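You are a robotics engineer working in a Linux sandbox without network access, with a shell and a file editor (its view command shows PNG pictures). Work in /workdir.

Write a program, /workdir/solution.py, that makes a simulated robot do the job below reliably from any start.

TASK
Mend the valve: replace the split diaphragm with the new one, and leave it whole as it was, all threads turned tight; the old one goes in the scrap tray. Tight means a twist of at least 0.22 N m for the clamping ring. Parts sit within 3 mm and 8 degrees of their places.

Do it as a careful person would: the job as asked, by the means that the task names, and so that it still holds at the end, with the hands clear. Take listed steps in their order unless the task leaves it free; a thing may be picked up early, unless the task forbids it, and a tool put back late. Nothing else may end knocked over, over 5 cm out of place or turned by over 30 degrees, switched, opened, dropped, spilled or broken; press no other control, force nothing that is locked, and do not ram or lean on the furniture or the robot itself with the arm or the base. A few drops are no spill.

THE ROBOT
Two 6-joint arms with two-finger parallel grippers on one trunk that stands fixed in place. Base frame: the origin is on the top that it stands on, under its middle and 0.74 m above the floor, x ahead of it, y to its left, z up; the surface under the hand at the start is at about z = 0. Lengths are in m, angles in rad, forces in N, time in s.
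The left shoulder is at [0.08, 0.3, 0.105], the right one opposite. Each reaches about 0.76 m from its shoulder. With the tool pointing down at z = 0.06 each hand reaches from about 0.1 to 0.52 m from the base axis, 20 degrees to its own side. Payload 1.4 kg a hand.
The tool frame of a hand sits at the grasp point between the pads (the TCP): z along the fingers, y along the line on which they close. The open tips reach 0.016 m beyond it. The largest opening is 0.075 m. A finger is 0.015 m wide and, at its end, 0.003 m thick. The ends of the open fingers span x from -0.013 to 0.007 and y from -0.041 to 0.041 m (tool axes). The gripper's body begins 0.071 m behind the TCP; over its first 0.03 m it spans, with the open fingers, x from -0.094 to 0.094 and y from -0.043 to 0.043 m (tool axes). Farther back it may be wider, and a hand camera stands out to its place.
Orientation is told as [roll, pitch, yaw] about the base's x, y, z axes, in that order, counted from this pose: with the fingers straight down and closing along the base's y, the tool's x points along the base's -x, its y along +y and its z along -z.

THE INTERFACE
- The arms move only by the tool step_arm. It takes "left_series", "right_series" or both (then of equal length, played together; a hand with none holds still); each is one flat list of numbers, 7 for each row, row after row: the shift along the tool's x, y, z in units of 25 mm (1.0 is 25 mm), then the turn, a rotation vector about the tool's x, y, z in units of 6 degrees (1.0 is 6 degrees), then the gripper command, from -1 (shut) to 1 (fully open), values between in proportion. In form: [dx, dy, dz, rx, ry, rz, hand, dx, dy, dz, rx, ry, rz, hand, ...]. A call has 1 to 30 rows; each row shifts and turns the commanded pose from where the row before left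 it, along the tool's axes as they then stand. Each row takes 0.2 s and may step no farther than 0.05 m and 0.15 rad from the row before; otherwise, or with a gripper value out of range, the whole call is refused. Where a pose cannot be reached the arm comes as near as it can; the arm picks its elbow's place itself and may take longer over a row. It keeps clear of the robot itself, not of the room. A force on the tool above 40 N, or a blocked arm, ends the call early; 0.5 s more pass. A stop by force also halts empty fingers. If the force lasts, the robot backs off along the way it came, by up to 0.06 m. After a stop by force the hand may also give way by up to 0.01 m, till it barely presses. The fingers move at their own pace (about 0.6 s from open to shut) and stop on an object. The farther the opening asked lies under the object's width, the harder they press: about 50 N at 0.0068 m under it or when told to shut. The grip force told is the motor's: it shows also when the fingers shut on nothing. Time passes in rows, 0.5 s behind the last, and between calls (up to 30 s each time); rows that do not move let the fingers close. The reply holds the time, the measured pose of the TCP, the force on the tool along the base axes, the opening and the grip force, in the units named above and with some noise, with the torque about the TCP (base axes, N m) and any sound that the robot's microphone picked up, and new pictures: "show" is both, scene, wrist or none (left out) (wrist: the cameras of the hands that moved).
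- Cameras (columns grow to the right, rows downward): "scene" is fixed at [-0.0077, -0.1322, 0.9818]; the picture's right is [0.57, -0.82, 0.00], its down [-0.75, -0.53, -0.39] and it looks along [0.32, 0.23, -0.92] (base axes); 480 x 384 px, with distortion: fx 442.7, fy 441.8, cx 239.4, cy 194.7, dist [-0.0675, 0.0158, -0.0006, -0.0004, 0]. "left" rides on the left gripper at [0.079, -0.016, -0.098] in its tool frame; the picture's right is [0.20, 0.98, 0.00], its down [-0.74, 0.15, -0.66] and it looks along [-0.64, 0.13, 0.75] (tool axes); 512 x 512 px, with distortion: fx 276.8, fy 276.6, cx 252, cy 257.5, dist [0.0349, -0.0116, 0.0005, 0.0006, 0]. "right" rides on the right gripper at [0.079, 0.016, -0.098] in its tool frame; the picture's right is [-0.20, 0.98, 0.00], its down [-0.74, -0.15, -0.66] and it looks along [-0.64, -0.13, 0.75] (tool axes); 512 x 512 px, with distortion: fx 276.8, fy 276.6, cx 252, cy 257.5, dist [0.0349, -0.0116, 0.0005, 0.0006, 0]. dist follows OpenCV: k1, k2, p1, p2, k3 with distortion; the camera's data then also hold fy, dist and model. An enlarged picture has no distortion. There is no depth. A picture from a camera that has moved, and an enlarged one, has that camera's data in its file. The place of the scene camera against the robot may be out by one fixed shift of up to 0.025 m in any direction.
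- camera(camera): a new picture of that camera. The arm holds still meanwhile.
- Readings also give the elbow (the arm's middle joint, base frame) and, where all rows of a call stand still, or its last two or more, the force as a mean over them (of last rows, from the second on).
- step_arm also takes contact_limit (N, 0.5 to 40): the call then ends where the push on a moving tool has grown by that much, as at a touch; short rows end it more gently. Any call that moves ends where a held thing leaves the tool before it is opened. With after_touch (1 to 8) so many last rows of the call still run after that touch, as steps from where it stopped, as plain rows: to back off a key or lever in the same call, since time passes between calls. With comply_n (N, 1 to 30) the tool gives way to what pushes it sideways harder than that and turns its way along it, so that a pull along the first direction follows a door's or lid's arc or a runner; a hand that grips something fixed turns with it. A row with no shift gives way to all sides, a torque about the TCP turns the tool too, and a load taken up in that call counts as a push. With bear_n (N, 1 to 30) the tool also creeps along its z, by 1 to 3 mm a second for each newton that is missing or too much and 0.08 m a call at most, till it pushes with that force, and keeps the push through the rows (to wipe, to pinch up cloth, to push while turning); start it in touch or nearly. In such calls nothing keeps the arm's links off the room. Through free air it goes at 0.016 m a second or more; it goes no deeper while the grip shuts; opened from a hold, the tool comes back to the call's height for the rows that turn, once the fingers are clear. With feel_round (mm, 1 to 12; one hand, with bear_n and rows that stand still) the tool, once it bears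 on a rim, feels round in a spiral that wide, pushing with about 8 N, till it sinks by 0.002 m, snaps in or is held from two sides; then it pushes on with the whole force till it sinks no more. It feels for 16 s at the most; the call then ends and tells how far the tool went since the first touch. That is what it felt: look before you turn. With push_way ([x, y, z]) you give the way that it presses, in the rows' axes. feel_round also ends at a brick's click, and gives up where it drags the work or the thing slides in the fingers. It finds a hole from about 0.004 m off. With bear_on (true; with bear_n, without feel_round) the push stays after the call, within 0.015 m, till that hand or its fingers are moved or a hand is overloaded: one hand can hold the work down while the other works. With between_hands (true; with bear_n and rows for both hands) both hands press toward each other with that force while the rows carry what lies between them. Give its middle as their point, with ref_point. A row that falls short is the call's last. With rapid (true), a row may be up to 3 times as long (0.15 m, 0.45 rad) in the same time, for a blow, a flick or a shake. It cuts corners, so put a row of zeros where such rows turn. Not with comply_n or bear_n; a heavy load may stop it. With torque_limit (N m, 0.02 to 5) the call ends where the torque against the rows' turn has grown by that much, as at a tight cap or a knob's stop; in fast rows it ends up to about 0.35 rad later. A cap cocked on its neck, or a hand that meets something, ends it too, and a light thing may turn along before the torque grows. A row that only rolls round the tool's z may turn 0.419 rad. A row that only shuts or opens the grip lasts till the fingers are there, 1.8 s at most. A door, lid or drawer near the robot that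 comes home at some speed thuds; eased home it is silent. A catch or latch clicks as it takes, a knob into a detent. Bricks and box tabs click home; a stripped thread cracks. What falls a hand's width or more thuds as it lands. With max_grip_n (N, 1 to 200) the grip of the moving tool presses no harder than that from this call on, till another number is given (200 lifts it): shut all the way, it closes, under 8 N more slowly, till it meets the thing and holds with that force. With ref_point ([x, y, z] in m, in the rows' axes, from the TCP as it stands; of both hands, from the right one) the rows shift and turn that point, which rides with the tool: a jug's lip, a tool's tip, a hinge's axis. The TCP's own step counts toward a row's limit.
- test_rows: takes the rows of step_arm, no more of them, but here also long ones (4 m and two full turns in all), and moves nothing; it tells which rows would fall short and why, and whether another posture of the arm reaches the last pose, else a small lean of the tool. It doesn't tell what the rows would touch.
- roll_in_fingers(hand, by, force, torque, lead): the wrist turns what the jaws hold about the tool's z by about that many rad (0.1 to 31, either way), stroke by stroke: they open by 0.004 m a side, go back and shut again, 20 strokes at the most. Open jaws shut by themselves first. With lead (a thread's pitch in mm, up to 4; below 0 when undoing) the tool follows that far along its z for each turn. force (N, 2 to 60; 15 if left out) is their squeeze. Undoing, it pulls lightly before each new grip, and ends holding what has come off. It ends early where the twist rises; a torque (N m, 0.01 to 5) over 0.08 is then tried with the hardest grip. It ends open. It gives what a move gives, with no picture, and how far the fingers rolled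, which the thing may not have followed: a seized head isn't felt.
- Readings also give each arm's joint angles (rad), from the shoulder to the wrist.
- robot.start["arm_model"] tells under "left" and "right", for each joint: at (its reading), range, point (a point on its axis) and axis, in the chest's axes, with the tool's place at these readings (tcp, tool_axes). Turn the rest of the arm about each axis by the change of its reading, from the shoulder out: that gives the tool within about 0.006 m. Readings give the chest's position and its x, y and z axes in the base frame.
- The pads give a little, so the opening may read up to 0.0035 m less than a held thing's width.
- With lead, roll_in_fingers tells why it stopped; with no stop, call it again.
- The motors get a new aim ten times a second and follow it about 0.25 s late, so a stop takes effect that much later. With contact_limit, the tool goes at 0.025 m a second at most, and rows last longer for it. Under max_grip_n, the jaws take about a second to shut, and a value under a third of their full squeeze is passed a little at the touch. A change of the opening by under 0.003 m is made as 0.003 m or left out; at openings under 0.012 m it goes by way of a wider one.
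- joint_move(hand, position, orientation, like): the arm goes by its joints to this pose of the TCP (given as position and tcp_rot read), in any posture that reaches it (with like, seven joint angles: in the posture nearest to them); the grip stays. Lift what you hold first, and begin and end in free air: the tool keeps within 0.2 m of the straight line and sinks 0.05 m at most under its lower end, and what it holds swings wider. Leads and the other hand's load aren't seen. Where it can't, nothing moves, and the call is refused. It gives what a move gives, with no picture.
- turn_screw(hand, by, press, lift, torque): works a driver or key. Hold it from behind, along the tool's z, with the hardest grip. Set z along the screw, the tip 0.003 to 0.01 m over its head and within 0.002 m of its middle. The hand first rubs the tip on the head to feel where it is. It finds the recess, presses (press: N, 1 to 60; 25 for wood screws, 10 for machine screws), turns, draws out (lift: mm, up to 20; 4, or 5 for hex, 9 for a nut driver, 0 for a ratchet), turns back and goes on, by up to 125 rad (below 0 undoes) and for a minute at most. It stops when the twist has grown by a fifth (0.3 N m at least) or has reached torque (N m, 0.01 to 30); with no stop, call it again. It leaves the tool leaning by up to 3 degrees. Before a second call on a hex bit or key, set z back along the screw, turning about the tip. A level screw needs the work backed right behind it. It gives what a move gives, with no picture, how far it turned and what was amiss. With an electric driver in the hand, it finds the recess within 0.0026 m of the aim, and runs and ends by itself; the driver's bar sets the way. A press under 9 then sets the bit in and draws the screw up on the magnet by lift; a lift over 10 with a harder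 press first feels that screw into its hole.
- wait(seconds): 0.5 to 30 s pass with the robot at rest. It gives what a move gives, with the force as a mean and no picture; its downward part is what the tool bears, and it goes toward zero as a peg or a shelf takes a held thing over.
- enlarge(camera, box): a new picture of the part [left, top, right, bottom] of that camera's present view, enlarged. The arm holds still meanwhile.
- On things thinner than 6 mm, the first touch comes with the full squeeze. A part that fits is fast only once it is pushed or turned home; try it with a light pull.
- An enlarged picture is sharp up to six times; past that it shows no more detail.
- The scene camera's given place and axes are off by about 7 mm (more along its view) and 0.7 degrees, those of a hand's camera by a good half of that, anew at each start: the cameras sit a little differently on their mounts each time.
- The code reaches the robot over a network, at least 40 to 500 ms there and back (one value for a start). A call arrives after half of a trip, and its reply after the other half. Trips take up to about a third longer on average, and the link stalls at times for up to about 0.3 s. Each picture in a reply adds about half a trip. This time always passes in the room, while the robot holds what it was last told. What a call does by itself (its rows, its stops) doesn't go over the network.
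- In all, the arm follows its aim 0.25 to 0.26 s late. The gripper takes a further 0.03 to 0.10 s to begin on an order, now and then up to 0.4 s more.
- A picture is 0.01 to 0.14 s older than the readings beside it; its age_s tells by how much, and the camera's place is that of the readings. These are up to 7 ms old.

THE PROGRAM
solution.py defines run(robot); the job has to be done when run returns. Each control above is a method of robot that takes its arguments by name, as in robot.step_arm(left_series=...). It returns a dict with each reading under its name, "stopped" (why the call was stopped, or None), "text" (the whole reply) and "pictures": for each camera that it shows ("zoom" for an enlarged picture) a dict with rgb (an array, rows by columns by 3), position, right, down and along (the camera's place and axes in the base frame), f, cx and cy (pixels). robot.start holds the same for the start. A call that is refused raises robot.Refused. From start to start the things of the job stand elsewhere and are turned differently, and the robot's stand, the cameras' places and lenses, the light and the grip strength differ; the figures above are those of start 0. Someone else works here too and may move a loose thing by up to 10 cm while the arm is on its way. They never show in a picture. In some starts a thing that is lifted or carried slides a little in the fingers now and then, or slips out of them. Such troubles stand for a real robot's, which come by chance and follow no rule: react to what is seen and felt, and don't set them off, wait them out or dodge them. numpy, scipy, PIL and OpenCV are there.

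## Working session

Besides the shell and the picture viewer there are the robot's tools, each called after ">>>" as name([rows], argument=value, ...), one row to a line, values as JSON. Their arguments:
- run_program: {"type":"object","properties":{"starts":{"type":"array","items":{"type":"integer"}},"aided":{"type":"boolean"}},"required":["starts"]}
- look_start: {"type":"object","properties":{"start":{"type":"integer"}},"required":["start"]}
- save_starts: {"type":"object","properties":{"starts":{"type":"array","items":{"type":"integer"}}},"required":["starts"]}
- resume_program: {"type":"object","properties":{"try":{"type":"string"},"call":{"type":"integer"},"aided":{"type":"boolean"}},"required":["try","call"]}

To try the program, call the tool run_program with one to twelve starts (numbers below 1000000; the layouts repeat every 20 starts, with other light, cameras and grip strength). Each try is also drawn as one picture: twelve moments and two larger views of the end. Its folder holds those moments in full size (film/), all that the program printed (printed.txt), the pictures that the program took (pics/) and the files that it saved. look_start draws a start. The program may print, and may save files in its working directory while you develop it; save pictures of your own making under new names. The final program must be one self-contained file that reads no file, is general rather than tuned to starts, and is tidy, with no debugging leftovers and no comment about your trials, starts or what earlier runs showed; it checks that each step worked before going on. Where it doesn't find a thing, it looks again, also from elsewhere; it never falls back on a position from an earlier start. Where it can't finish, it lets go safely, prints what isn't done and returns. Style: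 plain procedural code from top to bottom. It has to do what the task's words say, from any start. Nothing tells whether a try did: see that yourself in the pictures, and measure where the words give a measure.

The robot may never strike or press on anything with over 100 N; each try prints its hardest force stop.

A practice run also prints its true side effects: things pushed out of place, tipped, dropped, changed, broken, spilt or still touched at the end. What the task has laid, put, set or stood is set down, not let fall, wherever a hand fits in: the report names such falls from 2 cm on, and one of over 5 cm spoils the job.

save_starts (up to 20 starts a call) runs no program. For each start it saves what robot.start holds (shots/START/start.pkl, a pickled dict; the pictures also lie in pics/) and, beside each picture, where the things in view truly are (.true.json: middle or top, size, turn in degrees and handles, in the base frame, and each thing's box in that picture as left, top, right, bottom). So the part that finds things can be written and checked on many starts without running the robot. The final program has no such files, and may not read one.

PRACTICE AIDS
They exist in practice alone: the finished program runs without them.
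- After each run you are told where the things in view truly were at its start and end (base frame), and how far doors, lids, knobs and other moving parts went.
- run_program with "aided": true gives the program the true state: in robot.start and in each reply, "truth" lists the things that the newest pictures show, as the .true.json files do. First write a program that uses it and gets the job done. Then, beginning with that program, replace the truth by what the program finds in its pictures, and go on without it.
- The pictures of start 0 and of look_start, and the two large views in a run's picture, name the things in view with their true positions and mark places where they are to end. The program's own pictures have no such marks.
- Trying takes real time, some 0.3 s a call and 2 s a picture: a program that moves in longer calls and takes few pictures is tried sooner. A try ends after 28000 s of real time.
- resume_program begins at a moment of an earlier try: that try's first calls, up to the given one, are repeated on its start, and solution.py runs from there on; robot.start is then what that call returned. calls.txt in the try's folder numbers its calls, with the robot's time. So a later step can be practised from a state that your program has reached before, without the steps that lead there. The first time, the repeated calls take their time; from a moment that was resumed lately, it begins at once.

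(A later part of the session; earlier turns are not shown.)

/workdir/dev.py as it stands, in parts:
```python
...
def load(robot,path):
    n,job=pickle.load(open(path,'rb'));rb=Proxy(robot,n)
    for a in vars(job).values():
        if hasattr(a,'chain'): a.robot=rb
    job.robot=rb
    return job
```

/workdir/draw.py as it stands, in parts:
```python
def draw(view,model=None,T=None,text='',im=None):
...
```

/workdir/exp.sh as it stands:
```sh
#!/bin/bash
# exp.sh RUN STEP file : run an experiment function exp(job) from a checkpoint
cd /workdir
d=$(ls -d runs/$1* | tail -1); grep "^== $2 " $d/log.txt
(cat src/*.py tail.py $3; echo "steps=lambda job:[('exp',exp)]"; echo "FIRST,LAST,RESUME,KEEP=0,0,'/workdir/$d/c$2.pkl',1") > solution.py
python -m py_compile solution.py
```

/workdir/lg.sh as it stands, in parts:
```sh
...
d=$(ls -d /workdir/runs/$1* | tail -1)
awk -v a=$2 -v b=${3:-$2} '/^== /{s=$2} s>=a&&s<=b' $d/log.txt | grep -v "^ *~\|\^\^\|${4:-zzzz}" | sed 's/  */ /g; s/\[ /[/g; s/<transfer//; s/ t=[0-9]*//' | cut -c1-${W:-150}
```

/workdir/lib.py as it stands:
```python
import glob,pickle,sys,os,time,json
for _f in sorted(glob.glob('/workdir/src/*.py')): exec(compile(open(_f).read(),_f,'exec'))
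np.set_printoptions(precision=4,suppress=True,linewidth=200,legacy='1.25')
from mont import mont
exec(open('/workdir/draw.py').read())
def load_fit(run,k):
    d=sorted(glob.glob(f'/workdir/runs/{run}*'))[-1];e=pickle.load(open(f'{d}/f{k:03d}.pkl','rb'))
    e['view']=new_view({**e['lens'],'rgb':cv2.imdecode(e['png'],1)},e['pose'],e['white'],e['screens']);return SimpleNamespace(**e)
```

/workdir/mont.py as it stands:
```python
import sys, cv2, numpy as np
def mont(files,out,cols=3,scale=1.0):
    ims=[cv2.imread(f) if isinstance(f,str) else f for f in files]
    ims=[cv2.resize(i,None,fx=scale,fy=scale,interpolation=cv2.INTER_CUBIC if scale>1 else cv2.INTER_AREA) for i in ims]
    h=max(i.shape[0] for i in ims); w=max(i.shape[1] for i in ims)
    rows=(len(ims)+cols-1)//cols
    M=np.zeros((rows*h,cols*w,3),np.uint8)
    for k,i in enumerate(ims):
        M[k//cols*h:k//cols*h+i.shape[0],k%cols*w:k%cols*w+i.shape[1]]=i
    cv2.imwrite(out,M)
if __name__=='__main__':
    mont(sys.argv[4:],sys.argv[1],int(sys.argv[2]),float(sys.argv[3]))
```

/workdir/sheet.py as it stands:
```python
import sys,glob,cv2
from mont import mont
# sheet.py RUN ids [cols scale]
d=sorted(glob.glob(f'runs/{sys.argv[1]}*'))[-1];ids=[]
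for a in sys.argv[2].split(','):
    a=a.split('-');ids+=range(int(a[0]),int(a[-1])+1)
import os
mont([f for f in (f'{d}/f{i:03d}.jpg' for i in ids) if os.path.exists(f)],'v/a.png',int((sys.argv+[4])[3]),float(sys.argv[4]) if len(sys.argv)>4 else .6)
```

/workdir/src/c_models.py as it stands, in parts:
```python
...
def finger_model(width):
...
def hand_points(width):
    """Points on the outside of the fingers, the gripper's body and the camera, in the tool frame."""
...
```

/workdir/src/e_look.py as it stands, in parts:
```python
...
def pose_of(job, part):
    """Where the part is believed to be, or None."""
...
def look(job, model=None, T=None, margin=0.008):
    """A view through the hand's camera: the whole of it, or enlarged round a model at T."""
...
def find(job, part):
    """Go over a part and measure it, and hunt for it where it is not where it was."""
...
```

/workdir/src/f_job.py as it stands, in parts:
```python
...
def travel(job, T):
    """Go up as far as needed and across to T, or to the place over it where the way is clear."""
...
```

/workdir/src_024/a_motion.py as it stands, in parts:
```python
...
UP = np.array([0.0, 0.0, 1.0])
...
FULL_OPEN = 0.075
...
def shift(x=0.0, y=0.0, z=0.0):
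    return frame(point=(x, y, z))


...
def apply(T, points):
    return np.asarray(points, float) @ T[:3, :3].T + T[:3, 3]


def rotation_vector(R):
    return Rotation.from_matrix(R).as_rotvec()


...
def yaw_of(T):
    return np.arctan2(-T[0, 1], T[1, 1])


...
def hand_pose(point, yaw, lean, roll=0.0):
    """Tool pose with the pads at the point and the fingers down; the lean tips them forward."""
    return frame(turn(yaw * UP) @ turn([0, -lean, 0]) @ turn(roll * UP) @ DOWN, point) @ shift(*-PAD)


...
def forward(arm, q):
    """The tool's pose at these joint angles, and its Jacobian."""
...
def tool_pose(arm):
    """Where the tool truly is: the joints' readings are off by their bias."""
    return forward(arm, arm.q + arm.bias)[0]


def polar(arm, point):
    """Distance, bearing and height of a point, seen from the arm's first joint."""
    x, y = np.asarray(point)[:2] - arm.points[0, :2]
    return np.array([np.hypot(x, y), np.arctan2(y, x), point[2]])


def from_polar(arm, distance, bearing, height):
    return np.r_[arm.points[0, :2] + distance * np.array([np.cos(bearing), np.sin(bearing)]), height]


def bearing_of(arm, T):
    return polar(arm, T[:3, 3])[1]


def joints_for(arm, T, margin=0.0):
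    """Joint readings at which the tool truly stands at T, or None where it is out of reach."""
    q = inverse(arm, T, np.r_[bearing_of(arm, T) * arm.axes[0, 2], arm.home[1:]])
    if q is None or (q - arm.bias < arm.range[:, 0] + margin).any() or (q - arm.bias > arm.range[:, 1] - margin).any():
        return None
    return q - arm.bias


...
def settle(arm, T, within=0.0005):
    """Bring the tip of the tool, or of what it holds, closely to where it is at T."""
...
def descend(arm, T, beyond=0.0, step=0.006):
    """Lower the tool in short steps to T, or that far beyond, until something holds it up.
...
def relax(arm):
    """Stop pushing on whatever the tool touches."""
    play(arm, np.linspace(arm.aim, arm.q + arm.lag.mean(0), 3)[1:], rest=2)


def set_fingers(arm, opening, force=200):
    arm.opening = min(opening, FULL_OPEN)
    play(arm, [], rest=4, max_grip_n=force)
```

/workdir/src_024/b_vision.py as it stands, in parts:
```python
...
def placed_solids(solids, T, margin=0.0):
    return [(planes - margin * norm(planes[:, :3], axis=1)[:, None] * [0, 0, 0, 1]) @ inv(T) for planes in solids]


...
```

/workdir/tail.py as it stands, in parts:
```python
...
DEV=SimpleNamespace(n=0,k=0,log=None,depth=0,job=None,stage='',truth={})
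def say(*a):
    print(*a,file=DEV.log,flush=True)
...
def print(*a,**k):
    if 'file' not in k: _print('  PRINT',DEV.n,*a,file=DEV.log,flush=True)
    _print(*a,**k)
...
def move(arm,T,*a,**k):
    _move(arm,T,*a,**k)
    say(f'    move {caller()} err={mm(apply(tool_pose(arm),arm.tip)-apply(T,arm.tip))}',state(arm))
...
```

```bash
cd /workdir && cat > x1.py <<'EOF'
def keep(job,part,T,name):
    view=look(job,part.model,T,0.02);DEV.k+=1
    cv2.imwrite(f'f{DEV.k:03d}.jpg',draw(view,None,None,f'{DEV.k} {name}'))
    pickle.dump(dict(png=cv2.imencode('.png',view.lens['rgb'])[1],lens={a:b for a,b in view.lens.items() if a!='rgb'},white=DEV.job.white,pose=view.pose,screens=placed_solids(finger_model(job.arm.width).solids, tool_pose(job.arm), 0.001),T=T,guess=T,stage=name,by='keep',share=0,truth=dict(DEV.truth),valve=DEV.job.valve,mount=DEV.job.mount),open(f'f{DEV.k:03d}.pkl','wb'))
def exp(job):
    arm=job.arm
    for p in job.stack: p.pose=None
    spots=[(0.24,1.2),(0.33,1.0),(0.33,0.78),(0.26,0.9),(0.33,1.22)]
    for part,(r,b),h in zip((job.cap,job.coil,job.ring,job.tube,job.new),spots,(0.0146,0.02,0.0246,0.018,0.018)):
        T=find(job,part)
        arm.opening=part.width+0.018
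        g=hand_pose(apply(T,max(part.grip,0.0115)*UP),yaw_of(T)+np.pi/2 if part is job.coil else bearing_of(arm,T),0.8 if part in(job.cap,job.ring) else 0.9)
        travel(job,shift(z=0.05)@g);settle(arm,shift(z=0.05)@g);descend(arm,g);settle(arm,g,0.001);set_fingers(arm,0)
        part.held=inv(tool_pose(arm))@T;job.held=part
        move(arm,shift(z=0.1)@g)
        P=from_polar(arm,r,b,h);d=hand_pose(P,b-np.pi/2,-0.7)
        move(arm,hand_pose(P+0.1*UP,b,0))
        move(arm,shift(z=0.06)@d);descend(arm,d,beyond=0.006)
        relax(arm);T=part.pose=pose_of(job,part);set_fingers(arm,part.width+0.016);job.held=None
        move(arm,shift(z=0.07)@d);arm.opening=FULL_OPEN
        for roll in (-1.57,-0.8,0,0.8,1.57,2.0):
            H=hand_pose(P+0.06*UP,b+roll,0.1)
            if joints_for(arm,H) is None: continue
            move(arm,H);keep(job,part,T,part.name)
EOF
./exp.sh 023 12 x1.py
```

```text
== 12 new call 243 real 50
```

>>> resume_program(try="023_start0", call=243, aided=true)

```text
start 0: the program ran to its end; ended at 838 s after 140 calls; force stops 0; side effects: none; picture: runs/029_start0/film.png
truly, at the start (base frame, m): returned valve body middle [0.198, 0.054, 0.024], turned -145.0 degrees; new diaphragm middle [0.281, 0.202, 0.019], turned 41.0 degrees; solenoid coil middle [0.2, 0.051, 0.077], turned -145.0 degrees; clamping ring middle [0.198, 0.054, 0.049], turned -145.0 degrees; coil cap middle [0.198, 0.054, 0.104], turned -145.0 degrees; scrap tray top [0.306, -0.139, 0.004], turned -61.0 degrees; valve repair tray middle [0.298, 0.293, 0.006], turned -94.0 degrees; scrap tray middle [0.306, -0.139, 0.014], turned -61.0 degrees; solenoid valve leaflet middle [0.603, 0.131, 0.133], turned -94.0 degrees
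truly, at the end (base frame, m): returned valve body middle [0.198, 0.054, 0.024], turned -145.0 degrees; new diaphragm middle [0.281, 0.202, 0.019], turned 41.0 degrees; core tube middle [0.233, 0.33, 0.034], turned -64.0 degrees; solenoid coil middle [0.358, 0.249, 0.024], turned -100.0 degrees; clamping ring middle [0.314, 0.324, 0.015], turned -43.0 degrees; coil cap middle [0.241, 0.278, 0.012], turned -91.0 degrees; split diaphragm middle [0.282, -0.125, 0.018], turned -147.0 degrees; scrap tray top [0.306, -0.139, 0.004], turned -61.0 degrees; scrap tray middle [0.306, -0.139, 0.014], turned -61.0 degrees; valve repair tray middle [0.298, 0.293, 0.006], turned -94.0 degrees
exp: a pose is out of reach
cap: it is not seen where it was
exp: a pose is out of reach
cap: it is not seen where it was
exp: a pose is out of reach
cap: it is not seen where it was
exp: a pose is out of reach
cap: it is not seen where it was
exp: a pose is out of reach
cap: it is not seen where it was
FAILED 0 exp Refused('row 13 steps farther than a row can; nothing moved')
calls 383 real 95
```

```bash
cd /workdir && ls runs/029*/f*.jpg | wc -l;  ls runs/029*/f*.jpg | head -1; grep -h "PRINT\|heard" runs/029*/log.txt | cut -c1-200; python sheet.py 029 1-200 7 0.42
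```

```text
16
runs/029_start0/f040.jpg
  PRINT 264 exp: a pose is out of reach
  PRINT 269 cap: it is not seen where it was
  PRINT 291 exp: a pose is out of reach
  PRINT 296 cap: it is not seen where it was
  PRINT 318 exp: a pose is out of reach
  PRINT 323 cap: it is not seen where it was
  PRINT 345 exp: a pose is out of reach
  PRINT 350 cap: it is not seen where it was
  PRINT 372 exp: a pose is out of reach
  PRINT 377 cap: it is not seen where it was
  PRINT 383 FAILED 0 exp Refused('row 13 steps farther than a row can; nothing moved')
  PRINT 383 calls 383 real 95
```

View /workdir/v/a.png

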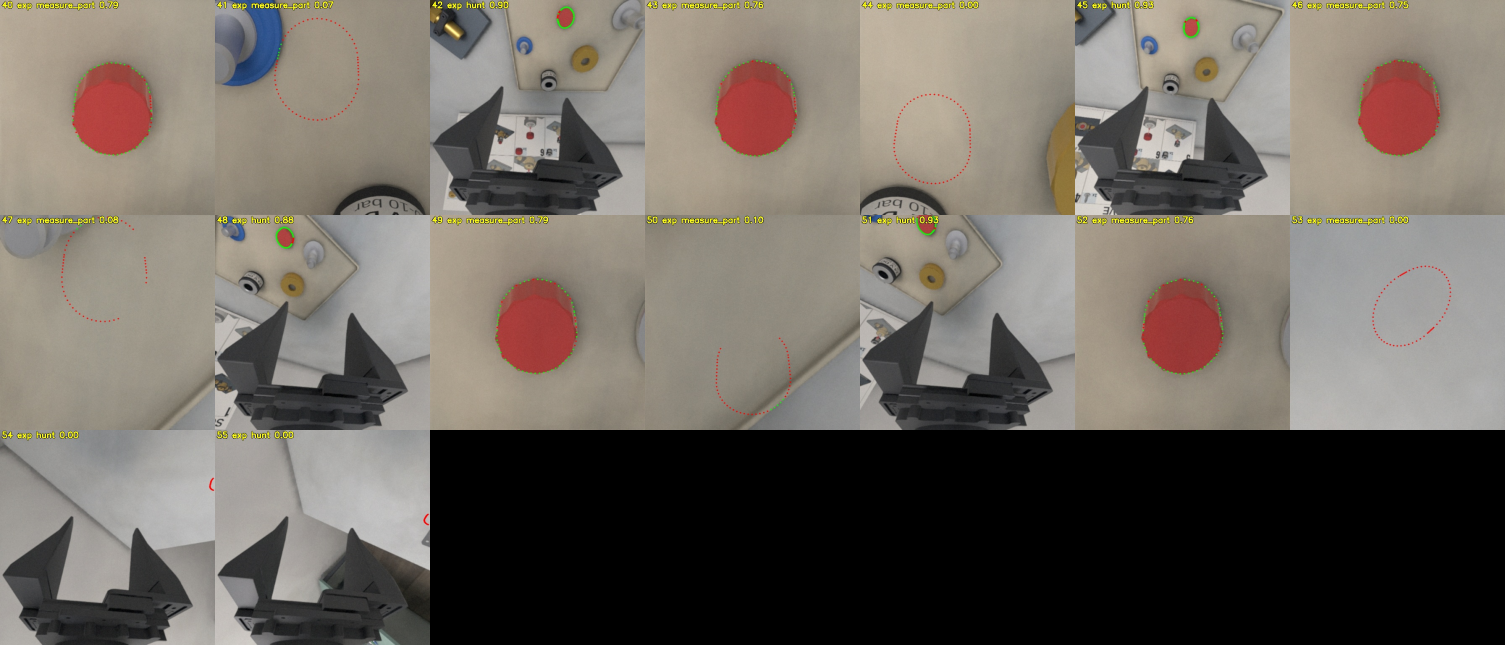

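```bash
cd /workdir && sed 's/  */ /g; s/\[ /[/g; s/ t=[0-9]*//' runs/029*/log.txt | cut -c1-170 | awk 'NR<32' ; echo ...;  sed 's/  */ /g; s/\[ /[/g; s/ t=[0-9]*//' runs/029*/log.txt | cut -c1-170 | grep -A14 "PRINT 372" ; grep -v "^ *move\|fit\|PRINT\|descend\|set_f\|relax" runs/029*/log.txt | head -5 | cut -c1-300
```

```text
== 0 exp call 243 real 0
 move travel<find err=[-0.6 2.1 -0.5] n=244 tip=[291.1 -113.3 86.5] F=[-1.89, 3.54, -1.48] Tz=0.0 w=74.5 pull=[2 45 -55 27 2 2]
 move travel<find err=[3.4 0.8 6.8] n=245 tip=[250.3 286.1 93.9] F=[1.23, -0.7, 0.88] Tz=0.03 w=74.5 pull=[-5 -9 11 11 -9 -4]
 fit 40 n=246 measure_part<find share=0.79 at=[247.7 286.6 3.4] tilt=0.001 off=[0.8 1.3 -0.8 -0.4 -0.2 0. ]
 [247 step_arm] {'left hand out of reach, approached as far as the arm can': "row 6 (row 6: the arm would meet the robot's body; short by 0.003 m and 0.14 rad)"}
 move travel<exp err=[-0.7 -0.3 6.3] n=247 tip=[247. 286.3 93.3] F=[1.4, -0.2, 1.1] Tz=-0.03 w=43.3 pull=[-2 -373 245 -186 0 16]
 [248 step_arm] {'left hand out of reach, approached as far as the arm can': "row 5 (row 5: the arm would meet the robot's body; short by 0.005 m and 0.052 rad)"}
 move settle<exp err=[-4.5 -0.5 13.6] n=248 tip=[243.2 286.1 78.6] F=[1.4, 0.8, 2.6] Tz=-0.02 w=43.3 pull=[2 -517 374 -304 9 18]
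 move settle<exp err=[-1.7 0.6 13.9] n=249 tip=[246. 287.2 78.8] F=[0.62, -0.02, 0.85] Tz=0.0 w=43.3 pull=[-2 -524 382 -301 6 14]
 move settle<exp err=[-1.7 -0.5 13.5] n=250 tip=[246.1 286.1 78.4] F=[0.49, -0.2, 1.05] Tz=0.02 w=43.3 pull=[-8 -538 391 -308 -6 -7]
 move settle<exp err=[-1.5 -0. 14. ] n=251 tip=[246.2 286.6 78.9] F=[0.85, -0.39, 0.85] Tz=0.02 w=43.3 pull=[-3 -542 395 -312 -5 -8]
 move settle<exp err=[-1.9 -0.6 13.3] n=252 tip=[245.8 286. 78.3] F=[1.0, 0.07, 0.74] Tz=0.02 w=43.3 pull=[-6 -536 389 -308 -4 -9]
 move settle<exp err=[-2. 0.1 13.1] n=253 tip=[245.8 286.7 78. ] F=[1.02, 0.02, 0.68] Tz=0.0 w=43.3 pull=[-4 -537 389 -308 -4 -4]
 move descend<exp err=[1.3 -0.6 12.7] n=254 tip=[249. 286.1 86. ] F=[1.0, 0.1, 0.97] Tz=-0.07 w=43.3 pull=[-5 -547 395 -307 6 13]
 descend exp<attempt [] 72.3 n=254 tip=[249. 286.1 86. ] F=[1.0, 0.1, 0.97] Tz=-0.07 w=43.3 pull=[-5 -547 395 -307 6 13]
 [255 step_arm] {'left hand out of reach, approached as far as the arm can': "row 11 (row 11: the arm would meet the robot's body; short by 0.008 m and 0.035 rad)"}
 move settle<exp err=[-11.9 0.8 42.5] n=255 tip=[235.9 287.4 57.4] F=[1.6, -0.8, 1.0] Tz=0.0 w=43.3 pull=[-7 -701 607 -533 -8 -4]
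 move settle<exp err=[-11.8 0.7 42.8] n=256 tip=[235.9 287.3 57.8] F=[1.04, -0.44, 0.71] Tz=-0.03 w=43.3 pull=[-5 -691 602 -529 -4 16]
 move settle<exp err=[-12.4 0.5 42.7] n=257 tip=[235.4 287.2 57.6] F=[0.64, 0.11, 0.47] Tz=-0.05 w=43.3 pull=[-6 -684 597 -527 5 10]
 move settle<exp err=[-11.9 0.7 42.3] n=258 tip=[235.8 287.3 57.3] F=[1.24, -0.29, 0.55] Tz=0.01 w=43.3 pull=[-5 -694 602 -529 3 -9]
 move settle<exp err=[-11.6 0.5 42.4] n=259 tip=[236.1 287.2 57.4] F=[1.2, 0.02, 0.67] Tz=0.01 w=43.3 pull=[-4 -694 603 -528 5 -5]
 move settle<exp err=[-10.9 0.7 41.6] n=260 tip=[236.8 287.3 56.6] F=[1.07, 0.08, 0.81] Tz=-0.04 w=43.3 pull=[-6 -699 602 -524 4 10]
 set_fingers exp<attempt [0] n=261 tip=[236.8 287.3 56.1] F=[1.03, 0.2, 0.82] Tz=-0.03 w=0.0 pull=[-4 -700 601 -523 7 14]
 move exp<attempt err=[44.7 -3.5 24.4] n=262 tip=[292.4 283.1 139.3] F=[0.95, -0.13, 0.99] Tz=-0.01 w=0.0 pull=[-4 -846 672 -447 4 6]
 [263 step_arm] {'left hand out of reach, approached as far as the arm can': 'row 3 (row 3: joint 4 at its end (1 is at the shoulder); short by 0.01 m and 0.105 rad)'}
 move exp<attempt err=[170.2 -242.3 31.3] n=263 tip=[317.3 281.2 145.9] F=[-1.9, 0.0, -1.9] Tz=0.01 w=0.0 pull=[-1281 -57 183 -142 -12 -12]
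 [264 step_arm] {'left hand out of reach, approached as far as the arm can': 'row 2 (row 2: joint 4 at its end (1 is at the shoulder); short by 0.023 m and 0.087 rad)'}
 move exp<attempt err=[160.1 -283.2 72.7] n=264 tip=[307.2 240.3 147.3] F=[-1.2, 0.5, -0.4] Tz=0.01 w=0.0 pull=[-929 83 521 -256 583 -906]
 PRINT 264 exp: a pose is out of reach
 [265 step_arm] {'left hand out of reach, approached as far as the arm can': 'row 1 (row 1: joint 4 at its end (1 is at the shoulder); short by 0.023 m and 0.052 rad)'}
 relax recover<attempt [] n=265 tip=[314.4 238. 153.4] F=[-1.2, 0.5, -1.8] Tz=-0.02 w=0.0 pull=[-26 -15 71 -41 9 -17]
...
 PRINT 372 exp: a pose is out of reach
 relax recover<attempt [] n=373 tip=[228. 499.1 254.8] F=[0.01, 0.56, 0.98] Tz=-0.03 w=0.0 pull=[-122 451 -15 45 -199 -1543]
 set_fingers recover<attempt [0.016] n=374 tip=[227.9 499.3 254.9] F=[0.02, 0.65, 0.7] Tz=-0.03 w=16.0 pull=[-124 450 -14 43 -202 -1549]
 [375 step_arm] {'left hand out of reach, approached as far as the arm can': 'row 2 (row 2: joint 6 at its end (1 is at the shoulder); short by 0.006 m and 0.105 rad)'}
 move travel<recover err=[3.8 -1.6 8.1] n=375 tip=[231.7 497.7 263. ] F=[-1.1, -0.6, -1.0] Tz=-0.06 w=16.0 pull=[-110 8 71 -92 -103 -249]
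 [376 step_arm] {'left hand out of reach, approached as far as the arm can': 'row 1 (row 1: joint 6 at its end (1 is at the shoulder); short by 0.006 m and 0.122 rad)'}
 move travel<find err=[-31. 13.7 176.1] n=376 tip=[230.7 499. 263.2] F=[-0.4, -0.4, -1.6] Tz=-0.02 w=74.9 pull=[-11 498 236 -374 -503 -2068]
 fit 53 n=377 measure_part<find share=0.00 at=[267.8 482.2 0. ] tilt=0.000 off=[6. -3. 0. 0. 0. 0.]
 PRINT 377 cap: it is not seen where it was
 [378 step_arm] {'left hand out of reach, approached as far as the arm can': 'row 1 (row 1: joint 6 at its end (1 is at the shoulder); short by 0.01 m and 0.122 rad)'}
 move travel<hunt err=[7.7 49.2 82.7] n=379 tip=[247.3 514.2 232.7] F=[0.69, -0.47, 1.24] Tz=0.0 w=74.9 pull=[132 367 6 168 -231 -1093]
 fit 54 n=380 hunt<find share=0.00 at=[113.8 487.2 0. ] tilt=0.000 off=[-8. 142. 0. 0. 0. 0.]
 [381 step_arm] {'left hand out of reach, approached as far as the arm can': 'row 8 (row 8: joint 6 at its end (1 is at the shoulder); short by 0.01 m and 0.122 rad)'}
 move travel<hunt err=[55.9 53.3 114.2] n=381 tip=[209.8 511.3 264.2] F=[0.2, 0.1, -0.8] Tz=0.01 w=74.9 pull=[-390 267 160 -14 -664 -2057]
 fit 55 n=382 hunt<find share=0.00 at=[111.8 415.2 0. ] tilt=0.000 off=[-10. 70. 0. 0. 0. 0.]
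== 0 exp call 243 real 0
    [247 step_arm] {'left hand out of reach, approached as far as the arm can': "row 6 (row 6: the arm would meet the robot's body; short by 0.003 m and 0.14 rad)"}
    [248 step_arm] {'left hand out of reach, approached as far as the arm can': "row 5 (row 5: the arm would meet the robot's body; short by 0.005 m and 0.052 rad)"}
    [255 step_arm] {'left hand out of reach, approached as far as the arm can': "row 11 (row 11: the arm would meet the robot's body; short by 0.008 m and 0.035 rad)"}
    [263 step_arm] {'left hand out of reach, approached as far as the arm can': 'row 3 (row 3: joint 4 at its end (1 is at the shoulder); short by 0.01 m and 0.105 rad)'}
```

```bash
cd /workdir && cat > x1.py <<'EOF'
def exp(job):
    import re
    arm=job.arm;rb=arm.robot._r;out=[];first=True
    for b in (0.0,-1.0):
      move(arm,hand_pose(from_polar(arm,0.3,b,0.15),b,0.1))
      for z in (0.015,0.08,0.15):
        for roll in (0,0.5,1.0,1.57,-0.5,-1.0,-1.57):
          for lean in (-0.6,-0.3,0,0.3,0.6,0.9):
            if b<0 and (roll or z!=0.08): continue
            Ts=[(r,hand_pose(from_polar(arm,r,b,z),b+roll,lean)) for r in np.arange(0.34,0.04,-0.01)]
            Ts=[(r,T) for r,T in Ts if joints_for(arm,T,0.02) is not None][:28]
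            if not Ts: continue
            poses=[forward(arm,arm.aim)[0]]+[forward(arm,joints_for(arm,T))[0] for r,T in Ts]
            st=[inv(a)@c for a,c in zip(poses,poses[1:])]
            rows=np.concatenate([np.r_[s[:3,3]/.025,rotation_vector(s[:3,:3])/np.radians(6),1] for s in st]).tolist()
            r=rb.test_rows(left_series=rows)
            if first: say('KEYS',list(r.keys()),r['text'][:600]);first=False
            out.append((b,z,roll,lean,[x for x,_ in Ts],[joints_for(arm,T) for _,T in Ts],r['text']))
    pickle.dump(out,open('probe.pkl','wb'))
EOF
./exp.sh 020 6 x1.py
```

```text
== 6 cap off call 31 real 28
```

>>> resume_program(try="020_start0", call=31)

```text
start 0: the program ran to its end; ended at 112 s after 111 calls; force stops 0; side effects: none; picture: runs/030_start0/film.png
truly, at the start (base frame, m): returned valve body middle [0.198, 0.054, 0.024], turned -145.0 degrees; new diaphragm middle [0.281, 0.202, 0.019], turned 41.0 degrees; solenoid coil middle [0.2, 0.051, 0.077], turned -145.0 degrees; clamping ring middle [0.198, 0.054, 0.049], turned -145.0 degrees; coil cap middle [0.198, 0.054, 0.104], turned -145.0 degrees; scrap tray top [0.306, -0.139, 0.004], turned -61.0 degrees; valve repair tray middle [0.298, 0.293, 0.006], turned -94.0 degrees; scrap tray middle [0.306, -0.139, 0.014], turned -61.0 degrees; solenoid valve leaflet middle [0.603, 0.131, 0.133], turned -94.0 degrees
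truly, at the end (base frame, m): returned valve body middle [0.198, 0.054, 0.024], turned -145.0 degrees; new diaphragm middle [0.281, 0.202, 0.019], turned 41.0 degrees; solenoid coil middle [0.2, 0.051, 0.077], turned -145.0 degrees; clamping ring middle [0.198, 0.054, 0.049], turned -145.0 degrees; coil cap middle [0.198, 0.054, 0.104], turned -145.0 degrees; scrap tray top [0.306, -0.139, 0.004], turned -61.0 degrees; scrap tray middle [0.306, -0.139, 0.014], turned -61.0 degrees; valve repair tray middle [0.298, 0.293, 0.006], turned -94.0 degrees; solenoid valve leaflet middle [0.603, 0.131, 0.133], turned -94.0 degrees
calls 33 real 33
```

```bash
cd /workdir && grep -A6 KEYS runs/030*/log.txt | cut -c1-700; python -c "
import pickle,glob
o=pickle.load(open(glob.glob('runs/030*/probe.pkl')[0],'rb'));print(len(o))
for e in o[2:5]: print(e[:4],e[4][0],e[4][-1],e[6][:500])"
```

```text
KEYS ['stopped', 'text', 'left hand would fall short', 'pictures'] left hand would fall short: row 17, 18, 19, 20, 21 (row 17: the arm would meet the robot's body; short by 0.004 m and 0.0 rad; no clear posture reaches the last pose from here)
    move exp<attempt err=[-0.3 -1.8  1.7] n=33 t=110 tip=[221.9  45.5 151.7] F=[-0.6, 2.12, -1.03] Tz=-0.04 w=74.9 pull=[  7  14 -18  -3   4   3]
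end call 33
  PRINT 33 calls 33 real 33
109
(0.0, 0.015, 0, 0) 0.34 0.06999999999999978 left hand would fall short: row 20, 21, 22, 23, 24, 25, 26, 27, 28 (row 20: the arm would meet the robot's body; short by 0.01 m and 0.0 rad; no clear posture reaches the last pose from here; it does with the tool turned by [0.367, 0.384, -0.035] rad about the base axes)
(0.0, 0.015, 0, 0.3) 0.34 0.06999999999999978 left hand would fall short: row 16, 17, 18, 19, 20, 21, 22, 23, 24, 25, 26, 27, 28 (row 16: the arm would meet the robot's body; short by 0.012 m and 0.0 rad; no clear posture reaches the last pose from here)
(0.0, 0.015, 0, 0.6) 0.34 0.0799999999999998 left hand would fall short: row 14, 15, 16, 17, 18, 19, 20, 21, 22, 23, 24, 25, 26, 27 (row 14: the arm would meet the robot's body; short by 0.005 m and 0.0 rad; no clear posture reaches the last pose from here)
```

```bash
cd /workdir && cat > /tmp/t.py <<'EOF'
import sys,re;sys.path.insert(0,'/workdir')
from lib import *
job=pickle.load(open('/workdir/runs/020_start0/c6.pkl','rb'))[2];arm=job.arm
o=pickle.load(open(glob.glob('runs/030*/probe.pkl')[0],'rb'))
cam=np.array([0.089,-0.018,-0.109])
print(arm.points[:2])
for b,z,roll,lean,rs,qs,text in o:
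    m=re.search(r"short: row ([\d, ]+) \(row \d+: ([^;]*);",text)
    if not m: print(b,z,roll,lean,'ok to %.2f'%rs[-1],'cam r %.3f'%polar(arm,apply(hand_pose(from_polar(arm,rs[-1],b,z),b+roll,lean),cam))[0]) if rs[-1]<.14 else 0;continue
    k=int(m[1].split(',')[0])-1;T=hand_pose(from_polar(arm,rs[k],b,z),b+roll,lean);c=apply(T,cam);P=apply(T,hand_points(.075))
    d=norm(P[:,:2]-arm.points[0,:2],axis=1)
    print(b,z,roll,lean,'first bad r %.2f'%rs[k],'cam r %.3f z %.3f'%tuple(polar(arm,c)[[0,2]]),'min %.3f #%d'%(d.min(),d.argmin()),np.round(qs[k][1:4],2),m[2][:12] if 'body' not in m[2] else '')
EOF
python /tmp/t.py
```

```text
[[0.0601 0.2998 0.0641]
 [0.0801 0.2996 0.105 ]]
0.0 0.015 0 -0.6 first bad r 0.08 cam r 0.075 z 0.160 min 0.038 #76 [0.2  2.35 1.23] 
0.0 0.015 0 -0.3 first bad r 0.11 cam r 0.063 z 0.152 min 0.029 #76 [-0.03  2.38  1.13] 
0.0 0.015 0 0 first bad r 0.15 cam r 0.065 z 0.131 min 0.036 #76 [-0.21  2.43  0.96] 
0.0 0.015 0 0.3 first bad r 0.19 cam r 0.074 z 0.100 min 0.054 #76 [-0.38  2.52  0.73] 
0.0 0.015 0 0.6 first bad r 0.21 cam r 0.074 z 0.061 min 0.064 #76 [-0.62  2.72  0.47] 
0.0 0.015 0 0.9 first bad r 0.19 cam r 0.048 z 0.018 min 0.047 #76 [-1.22  2.99  0.5 ] 
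0.0 0.015 0.5 -0.6 first bad r 0.05 cam r 0.056 z 0.160 min 0.018 #76 [0.08 2.49 1.21] 
0.0 0.015 0.5 -0.3 ok to 0.07 cam r 0.053
0.0 0.015 0.5 0 first bad r 0.08 cam r 0.059 z 0.131 min 0.033 #70 [-0.57  2.63  1.11] 
0.0 0.015 0.5 0.3 first bad r 0.11 cam r 0.074 z 0.100 min 0.047 #70 [-0.79  2.69  1.01] 
0.0 0.015 0.5 0.6 first bad r 0.16 cam r 0.095 z 0.061 min 0.071 #76 [-0.81  2.76  0.77] 
0.0 0.015 0.5 0.9 first bad r 0.17 cam r 0.100 z 0.018 min 0.076 #76 [-0.95  2.89  0.71] 
0.0 0.015 1.0 -0.6 first bad r 0.07 cam r 0.083 z 0.160 min 0.033 #6 [0.08 2.48 1.19] 
0.0 0.015 1.0 -0.3 first bad r 0.09 cam r 0.094 z 0.152 min 0.053 #6 [-0.22  2.54  1.13] 
0.0 0.015 1.0 0 first bad r 0.11 cam r 0.114 z 0.131 min 0.056 #46 [-0.47  2.59  1.06] 
0.0 0.015 1.0 0.3 first bad r 0.13 cam r 0.136 z 0.100 min 0.051 #46 [-0.61  2.63  1.01] 
0.0 0.015 1.0 0.6 first bad r 0.14 cam r 0.149 z 0.061 min 0.047 #46 [-0.61  2.67  1.03] 
0.0 0.015 1.0 0.9 ok to 0.14 cam r 0.153
0.0 0.015 1.57 -0.6 first bad r 0.11 cam r 0.128 z 0.160 min 0.053 #46 [0.01 2.53 1.12] 
0.0 0.015 1.57 -0.3 first bad r 0.12 cam r 0.147 z 0.152 min 0.046 #46 [-0.29  2.58  1.08] 
0.0 0.015 1.57 0 first bad r 0.13 cam r 0.172 z 0.131 min 0.053 #46 [-0.48  2.59  1.07] 
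0.0 0.015 1.57 0.3 first bad r 0.13 cam r 0.189 z 0.100 min 0.053 #44 [-0.52  2.59  1.13] 
0.0 0.015 -0.5 -0.6 first bad r 0.09 cam r 0.076 z 0.160 min 0.037 #74 [0.2  2.34 1.23] 
0.0 0.015 -0.5 -0.3 first bad r 0.12 cam r 0.068 z 0.152 min 0.029 #74 [-0.03  2.37  1.12] 
0.0 0.015 -0.5 0 first bad r 0.15 cam r 0.069 z 0.131 min 0.036 #74 [-0.23  2.44  0.97] 
0.0 0.015 -0.5 0.3 first bad r 0.18 cam r 0.079 z 0.100 min 0.051 #74 [-0.41  2.54  0.78] 
0.0 0.015 -0.5 0.6 first bad r 0.18 cam r 0.071 z 0.061 min 0.048 #74 [-0.69  2.73  0.67] 
0.0 0.015 -0.5 0.9 first bad r 0.18 cam r 0.069 z 0.018 min 0.049 #74 [-0.9   2.89  0.62] 
0.0 0.015 -1.0 -0.6 first bad r 0.10 cam r 0.081 z 0.160 min 0.046 #74 [0.15 2.39 1.19] 
0.0 0.015 -1.0 -0.3 first bad r 0.11 cam r 0.075 z 0.152 min 0.053 #71 [-0.15  2.48  1.1 ] 
0.0 0.015 -1.0 0 first bad r 0.11 cam r 0.080 z 0.131 min 0.053 #68 [-0.47  2.59  1.06] 
0.0 0.015 -1.0 0.3 first bad r 0.13 cam r 0.103 z 0.100 min 0.051 #47 [-0.61  2.63  1.01] 
0.0 0.015 -1.0 0.6 first bad r 0.13 cam r 0.114 z 0.061 min 0.037 #47 [-0.65  2.68  1.08] 
0.0 0.015 -1.0 0.9 ok to 0.14 cam r 0.122
0.0 0.015 -1.57 -0.6 first bad r 0.11 cam r 0.092 z 0.160 min 0.053 #47 [0.01 2.53 1.12] 
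0.0 0.015 -1.57 -0.3 first bad r 0.12 cam r 0.113 z 0.152 min 0.046 #47 [-0.29  2.58  1.08] 
0.0 0.015 -1.57 0 first bad r 0.13 cam r 0.142 z 0.131 min 0.053 #47 [-0.48  2.59  1.07] 
0.0 0.015 -1.57 0.3 first bad r 0.13 cam r 0.163 z 0.100 min 0.053 #45 [-0.52  2.59  1.13] 
0.0 0.015 -1.57 0.6 ok to 0.14 cam r 0.184
0.0 0.08 0 -0.3 first bad r 0.07 cam r 0.027 z 0.217 min 0.013 #76 [-0.31  2.32  1.46] 
0.0 0.08 0 0 first bad r 0.10 cam r 0.022 z 0.196 min 0.013 #73 [-0.5   2.34  1.34] 
0.0 0.08 0 0.3 first bad r 0.16 cam r 0.045 z 0.165 min 0.025 #76 [-0.57  2.36  1.08] 
0.0 0.08 0 0.6 first bad r 0.21 cam r 0.074 z 0.126 min 0.064 #76 [-0.67  2.48  0.77] 
0.0 0.08 0 0.9 first bad r 0.23 cam r 0.086 z 0.083 min 0.087 #76 [-0.91  2.7   0.48] 
0.0 0.08 0.5 -0.6 first bad r 0.08 cam r 0.085 z 0.225 min 0.043 #76 [0.01 2.24 1.51] 
0.0 0.08 0.5 -0.3 first bad r 0.09 cam r 0.068 z 0.217 min 0.037 #76 [-0.25  2.28  1.44] 
0.0 0.08 0.5 0 first bad r 0.09 cam r 0.062 z 0.196 min 0.038 #73 [-0.56  2.37  1.37] 
0.0 0.08 0.5 0.3 first bad r 0.10 cam r 0.073 z 0.165 min 0.042 #70 [-0.82  2.44  1.3 ] 
0.0 0.08 0.5 0.6 first bad r 0.11 cam r 0.082 z 0.126 min 0.046 #67 [-1.01  2.52  1.3 ] 
0.0 0.08 0.5 0.9 first bad r 0.13 cam r 0.086 z 0.083 min 0.049 #46 [-0.96  2.6   1.4 ] 
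0.0 0.08 1.0 -0.6 first bad r 0.09 cam r 0.103 z 0.225 min 0.052 #6 [-0.03  2.28  1.49] 
0.0 0.08 1.0 -0.3 first bad r 0.10 cam r 0.102 z 0.217 min 0.063 #6 [-0.29  2.31  1.42] 
0.0 0.08 1.0 0 first bad r 0.11 cam r 0.114 z 0.196 min 0.056 #46 [-0.52  2.35  1.35] 
0.0 0.08 1.0 0.3 first bad r 0.12 cam r 0.130 z 0.165 min 0.042 #46 [-0.68  2.39  1.31] 
0.0 0.08 1.0 0.6 first bad r 0.13 cam r 0.144 z 0.126 min 0.037 #46 [-0.68  2.43  1.36] 
0.0 0.08 1.0 0.9 first bad r 0.14 cam r 0.153 z 0.083 min 0.041 #46 [-0.48  2.47  1.51] 
0.0 0.08 1.57 -0.6 first bad r 0.10 cam r 0.118 z 0.225 min 0.047 #46 [-0.18  2.4   1.46] 
0.0 0.08 1.57 -0.3 first bad r 0.11 cam r 0.137 z 0.217 min 0.037 #46 [-0.43  2.39  1.41] 
0.0 0.08 1.57 0 first bad r 0.11 cam r 0.155 z 0.196 min 0.033 #46 [-0.62  2.39  1.4 ] 
0.0 0.08 1.57 0.3 first bad r 0.12 cam r 0.182 z 0.165 min 0.043 #44 [-0.6   2.36  1.44] 
0.0 0.08 -0.5 -0.6 first bad r 0.08 cam r 0.066 z 0.225 min 0.028 #74 [0.01 2.24 1.51] 
0.0 0.08 -0.5 -0.3 first bad r 0.09 cam r 0.039 z 0.217 min 0.004 #74 [-0.25  2.28  1.44] 
0.0 0.08 -0.5 0 first bad r 0.10 cam r 0.030 z 0.196 min 0.008 #71 [-0.52  2.35  1.35] 
0.0 0.08 -0.5 0.3 first bad r 0.15 cam r 0.056 z 0.165 min 0.032 #74 [-0.6   2.37  1.14] 
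0.0 0.08 -0.5 0.6 first bad r 0.19 cam r 0.078 z 0.126 min 0.055 #74 [-0.68  2.47  0.91] 
0.0 0.08 -0.5 0.9 first bad r 0.20 cam r 0.083 z 0.083 min 0.065 #74 [-0.85  2.64  0.76] 
0.0 0.08 -1.0 -0.6 first bad r 0.10 cam r 0.081 z 0.225 min 0.046 #74 [-0.    2.25  1.49] 
0.0 0.08 -1.0 -0.3 first bad r 0.10 cam r 0.066 z 0.217 min 0.044 #71 [-0.29  2.31  1.42] 
0.0 0.08 -1.0 0 first bad r 0.11 cam r 0.080 z 0.196 min 0.053 #68 [-0.52  2.35  1.35] 
0.0 0.08 -1.0 0.3 first bad r 0.11 cam r 0.095 z 0.165 min 0.033 #47 [-0.73  2.41  1.34] 
0.0 0.08 -1.0 0.6 first bad r 0.12 cam r 0.111 z 0.126 min 0.027 #47 [-0.71  2.44  1.42] 
0.0 0.08 -1.0 0.9 ok to 0.14 cam r 0.122
0.0 0.08 -1.57 -0.6 first bad r 0.12 cam r 0.102 z 0.225 min 0.059 #47 [-0.13  2.36  1.43] 
0.0 0.08 -1.57 -0.3 first bad r 0.12 cam r 0.113 z 0.217 min 0.046 #47 [-0.4   2.37  1.39] 
0.0 0.08 -1.57 0 first bad r 0.12 cam r 0.135 z 0.196 min 0.043 #47 [-0.58  2.37  1.38] 
0.0 0.08 -1.57 0.3 first bad r 0.12 cam r 0.156 z 0.165 min 0.043 #45 [-0.6   2.36  1.44] 
0.0 0.15 0 0.3 ok to 0.10 cam r 0.026
0.0 0.15 0 0.6 ok to 0.07 cam r 0.070
0.0 0.15 0 0.9 first bad r 0.19 cam r 0.048 z 0.153 min 0.047 #76 [-1.04  2.43  0.88] 
0.0 0.15 0.5 0.3 ok to 0.11 cam r 0.074
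0.0 0.15 0.5 0.6 ok to 0.11 cam r 0.082
0.0 0.15 0.5 0.9 ok to 0.14 cam r 0.088
0.0 0.15 1.0 0.3 ok to 0.14 cam r 0.142
0.0 0.15 -0.5 0.3 ok to 0.11 cam r 0.041
0.0 0.15 -0.5 0.6 ok to 0.11 cam r 0.054
0.0 0.15 -0.5 0.9 first bad r 0.16 cam r 0.059 z 0.153 min 0.037 #74 [-0.89  2.33  1.27] 
0.0 0.15 -1.0 0.3 ok to 0.14 cam r 0.109
-1.0 0.08 0 -0.3 first bad r 0.08 cam r 0.035 z 0.217 min 0.006 #76 [-0.27  2.29  1.45] 
-1.0 0.08 0 0 first bad r 0.10 cam r 0.022 z 0.196 min 0.013 #73 [-0.5   2.34  1.34] 
-1.0 0.08 0 0.3 first bad r 0.16 cam r 0.045 z 0.165 min 0.025 #76 [-0.57  2.36  1.08] 
-1.0 0.08 0 0.6 first bad r 0.21 cam r 0.074 z 0.126 min 0.064 #76 [-0.67  2.48  0.77] 
-1.0 0.08 0 0.9 first bad r 0.22 cam r 0.077 z 0.083 min 0.077 #76 [-0.97  2.71  0.53] 
```

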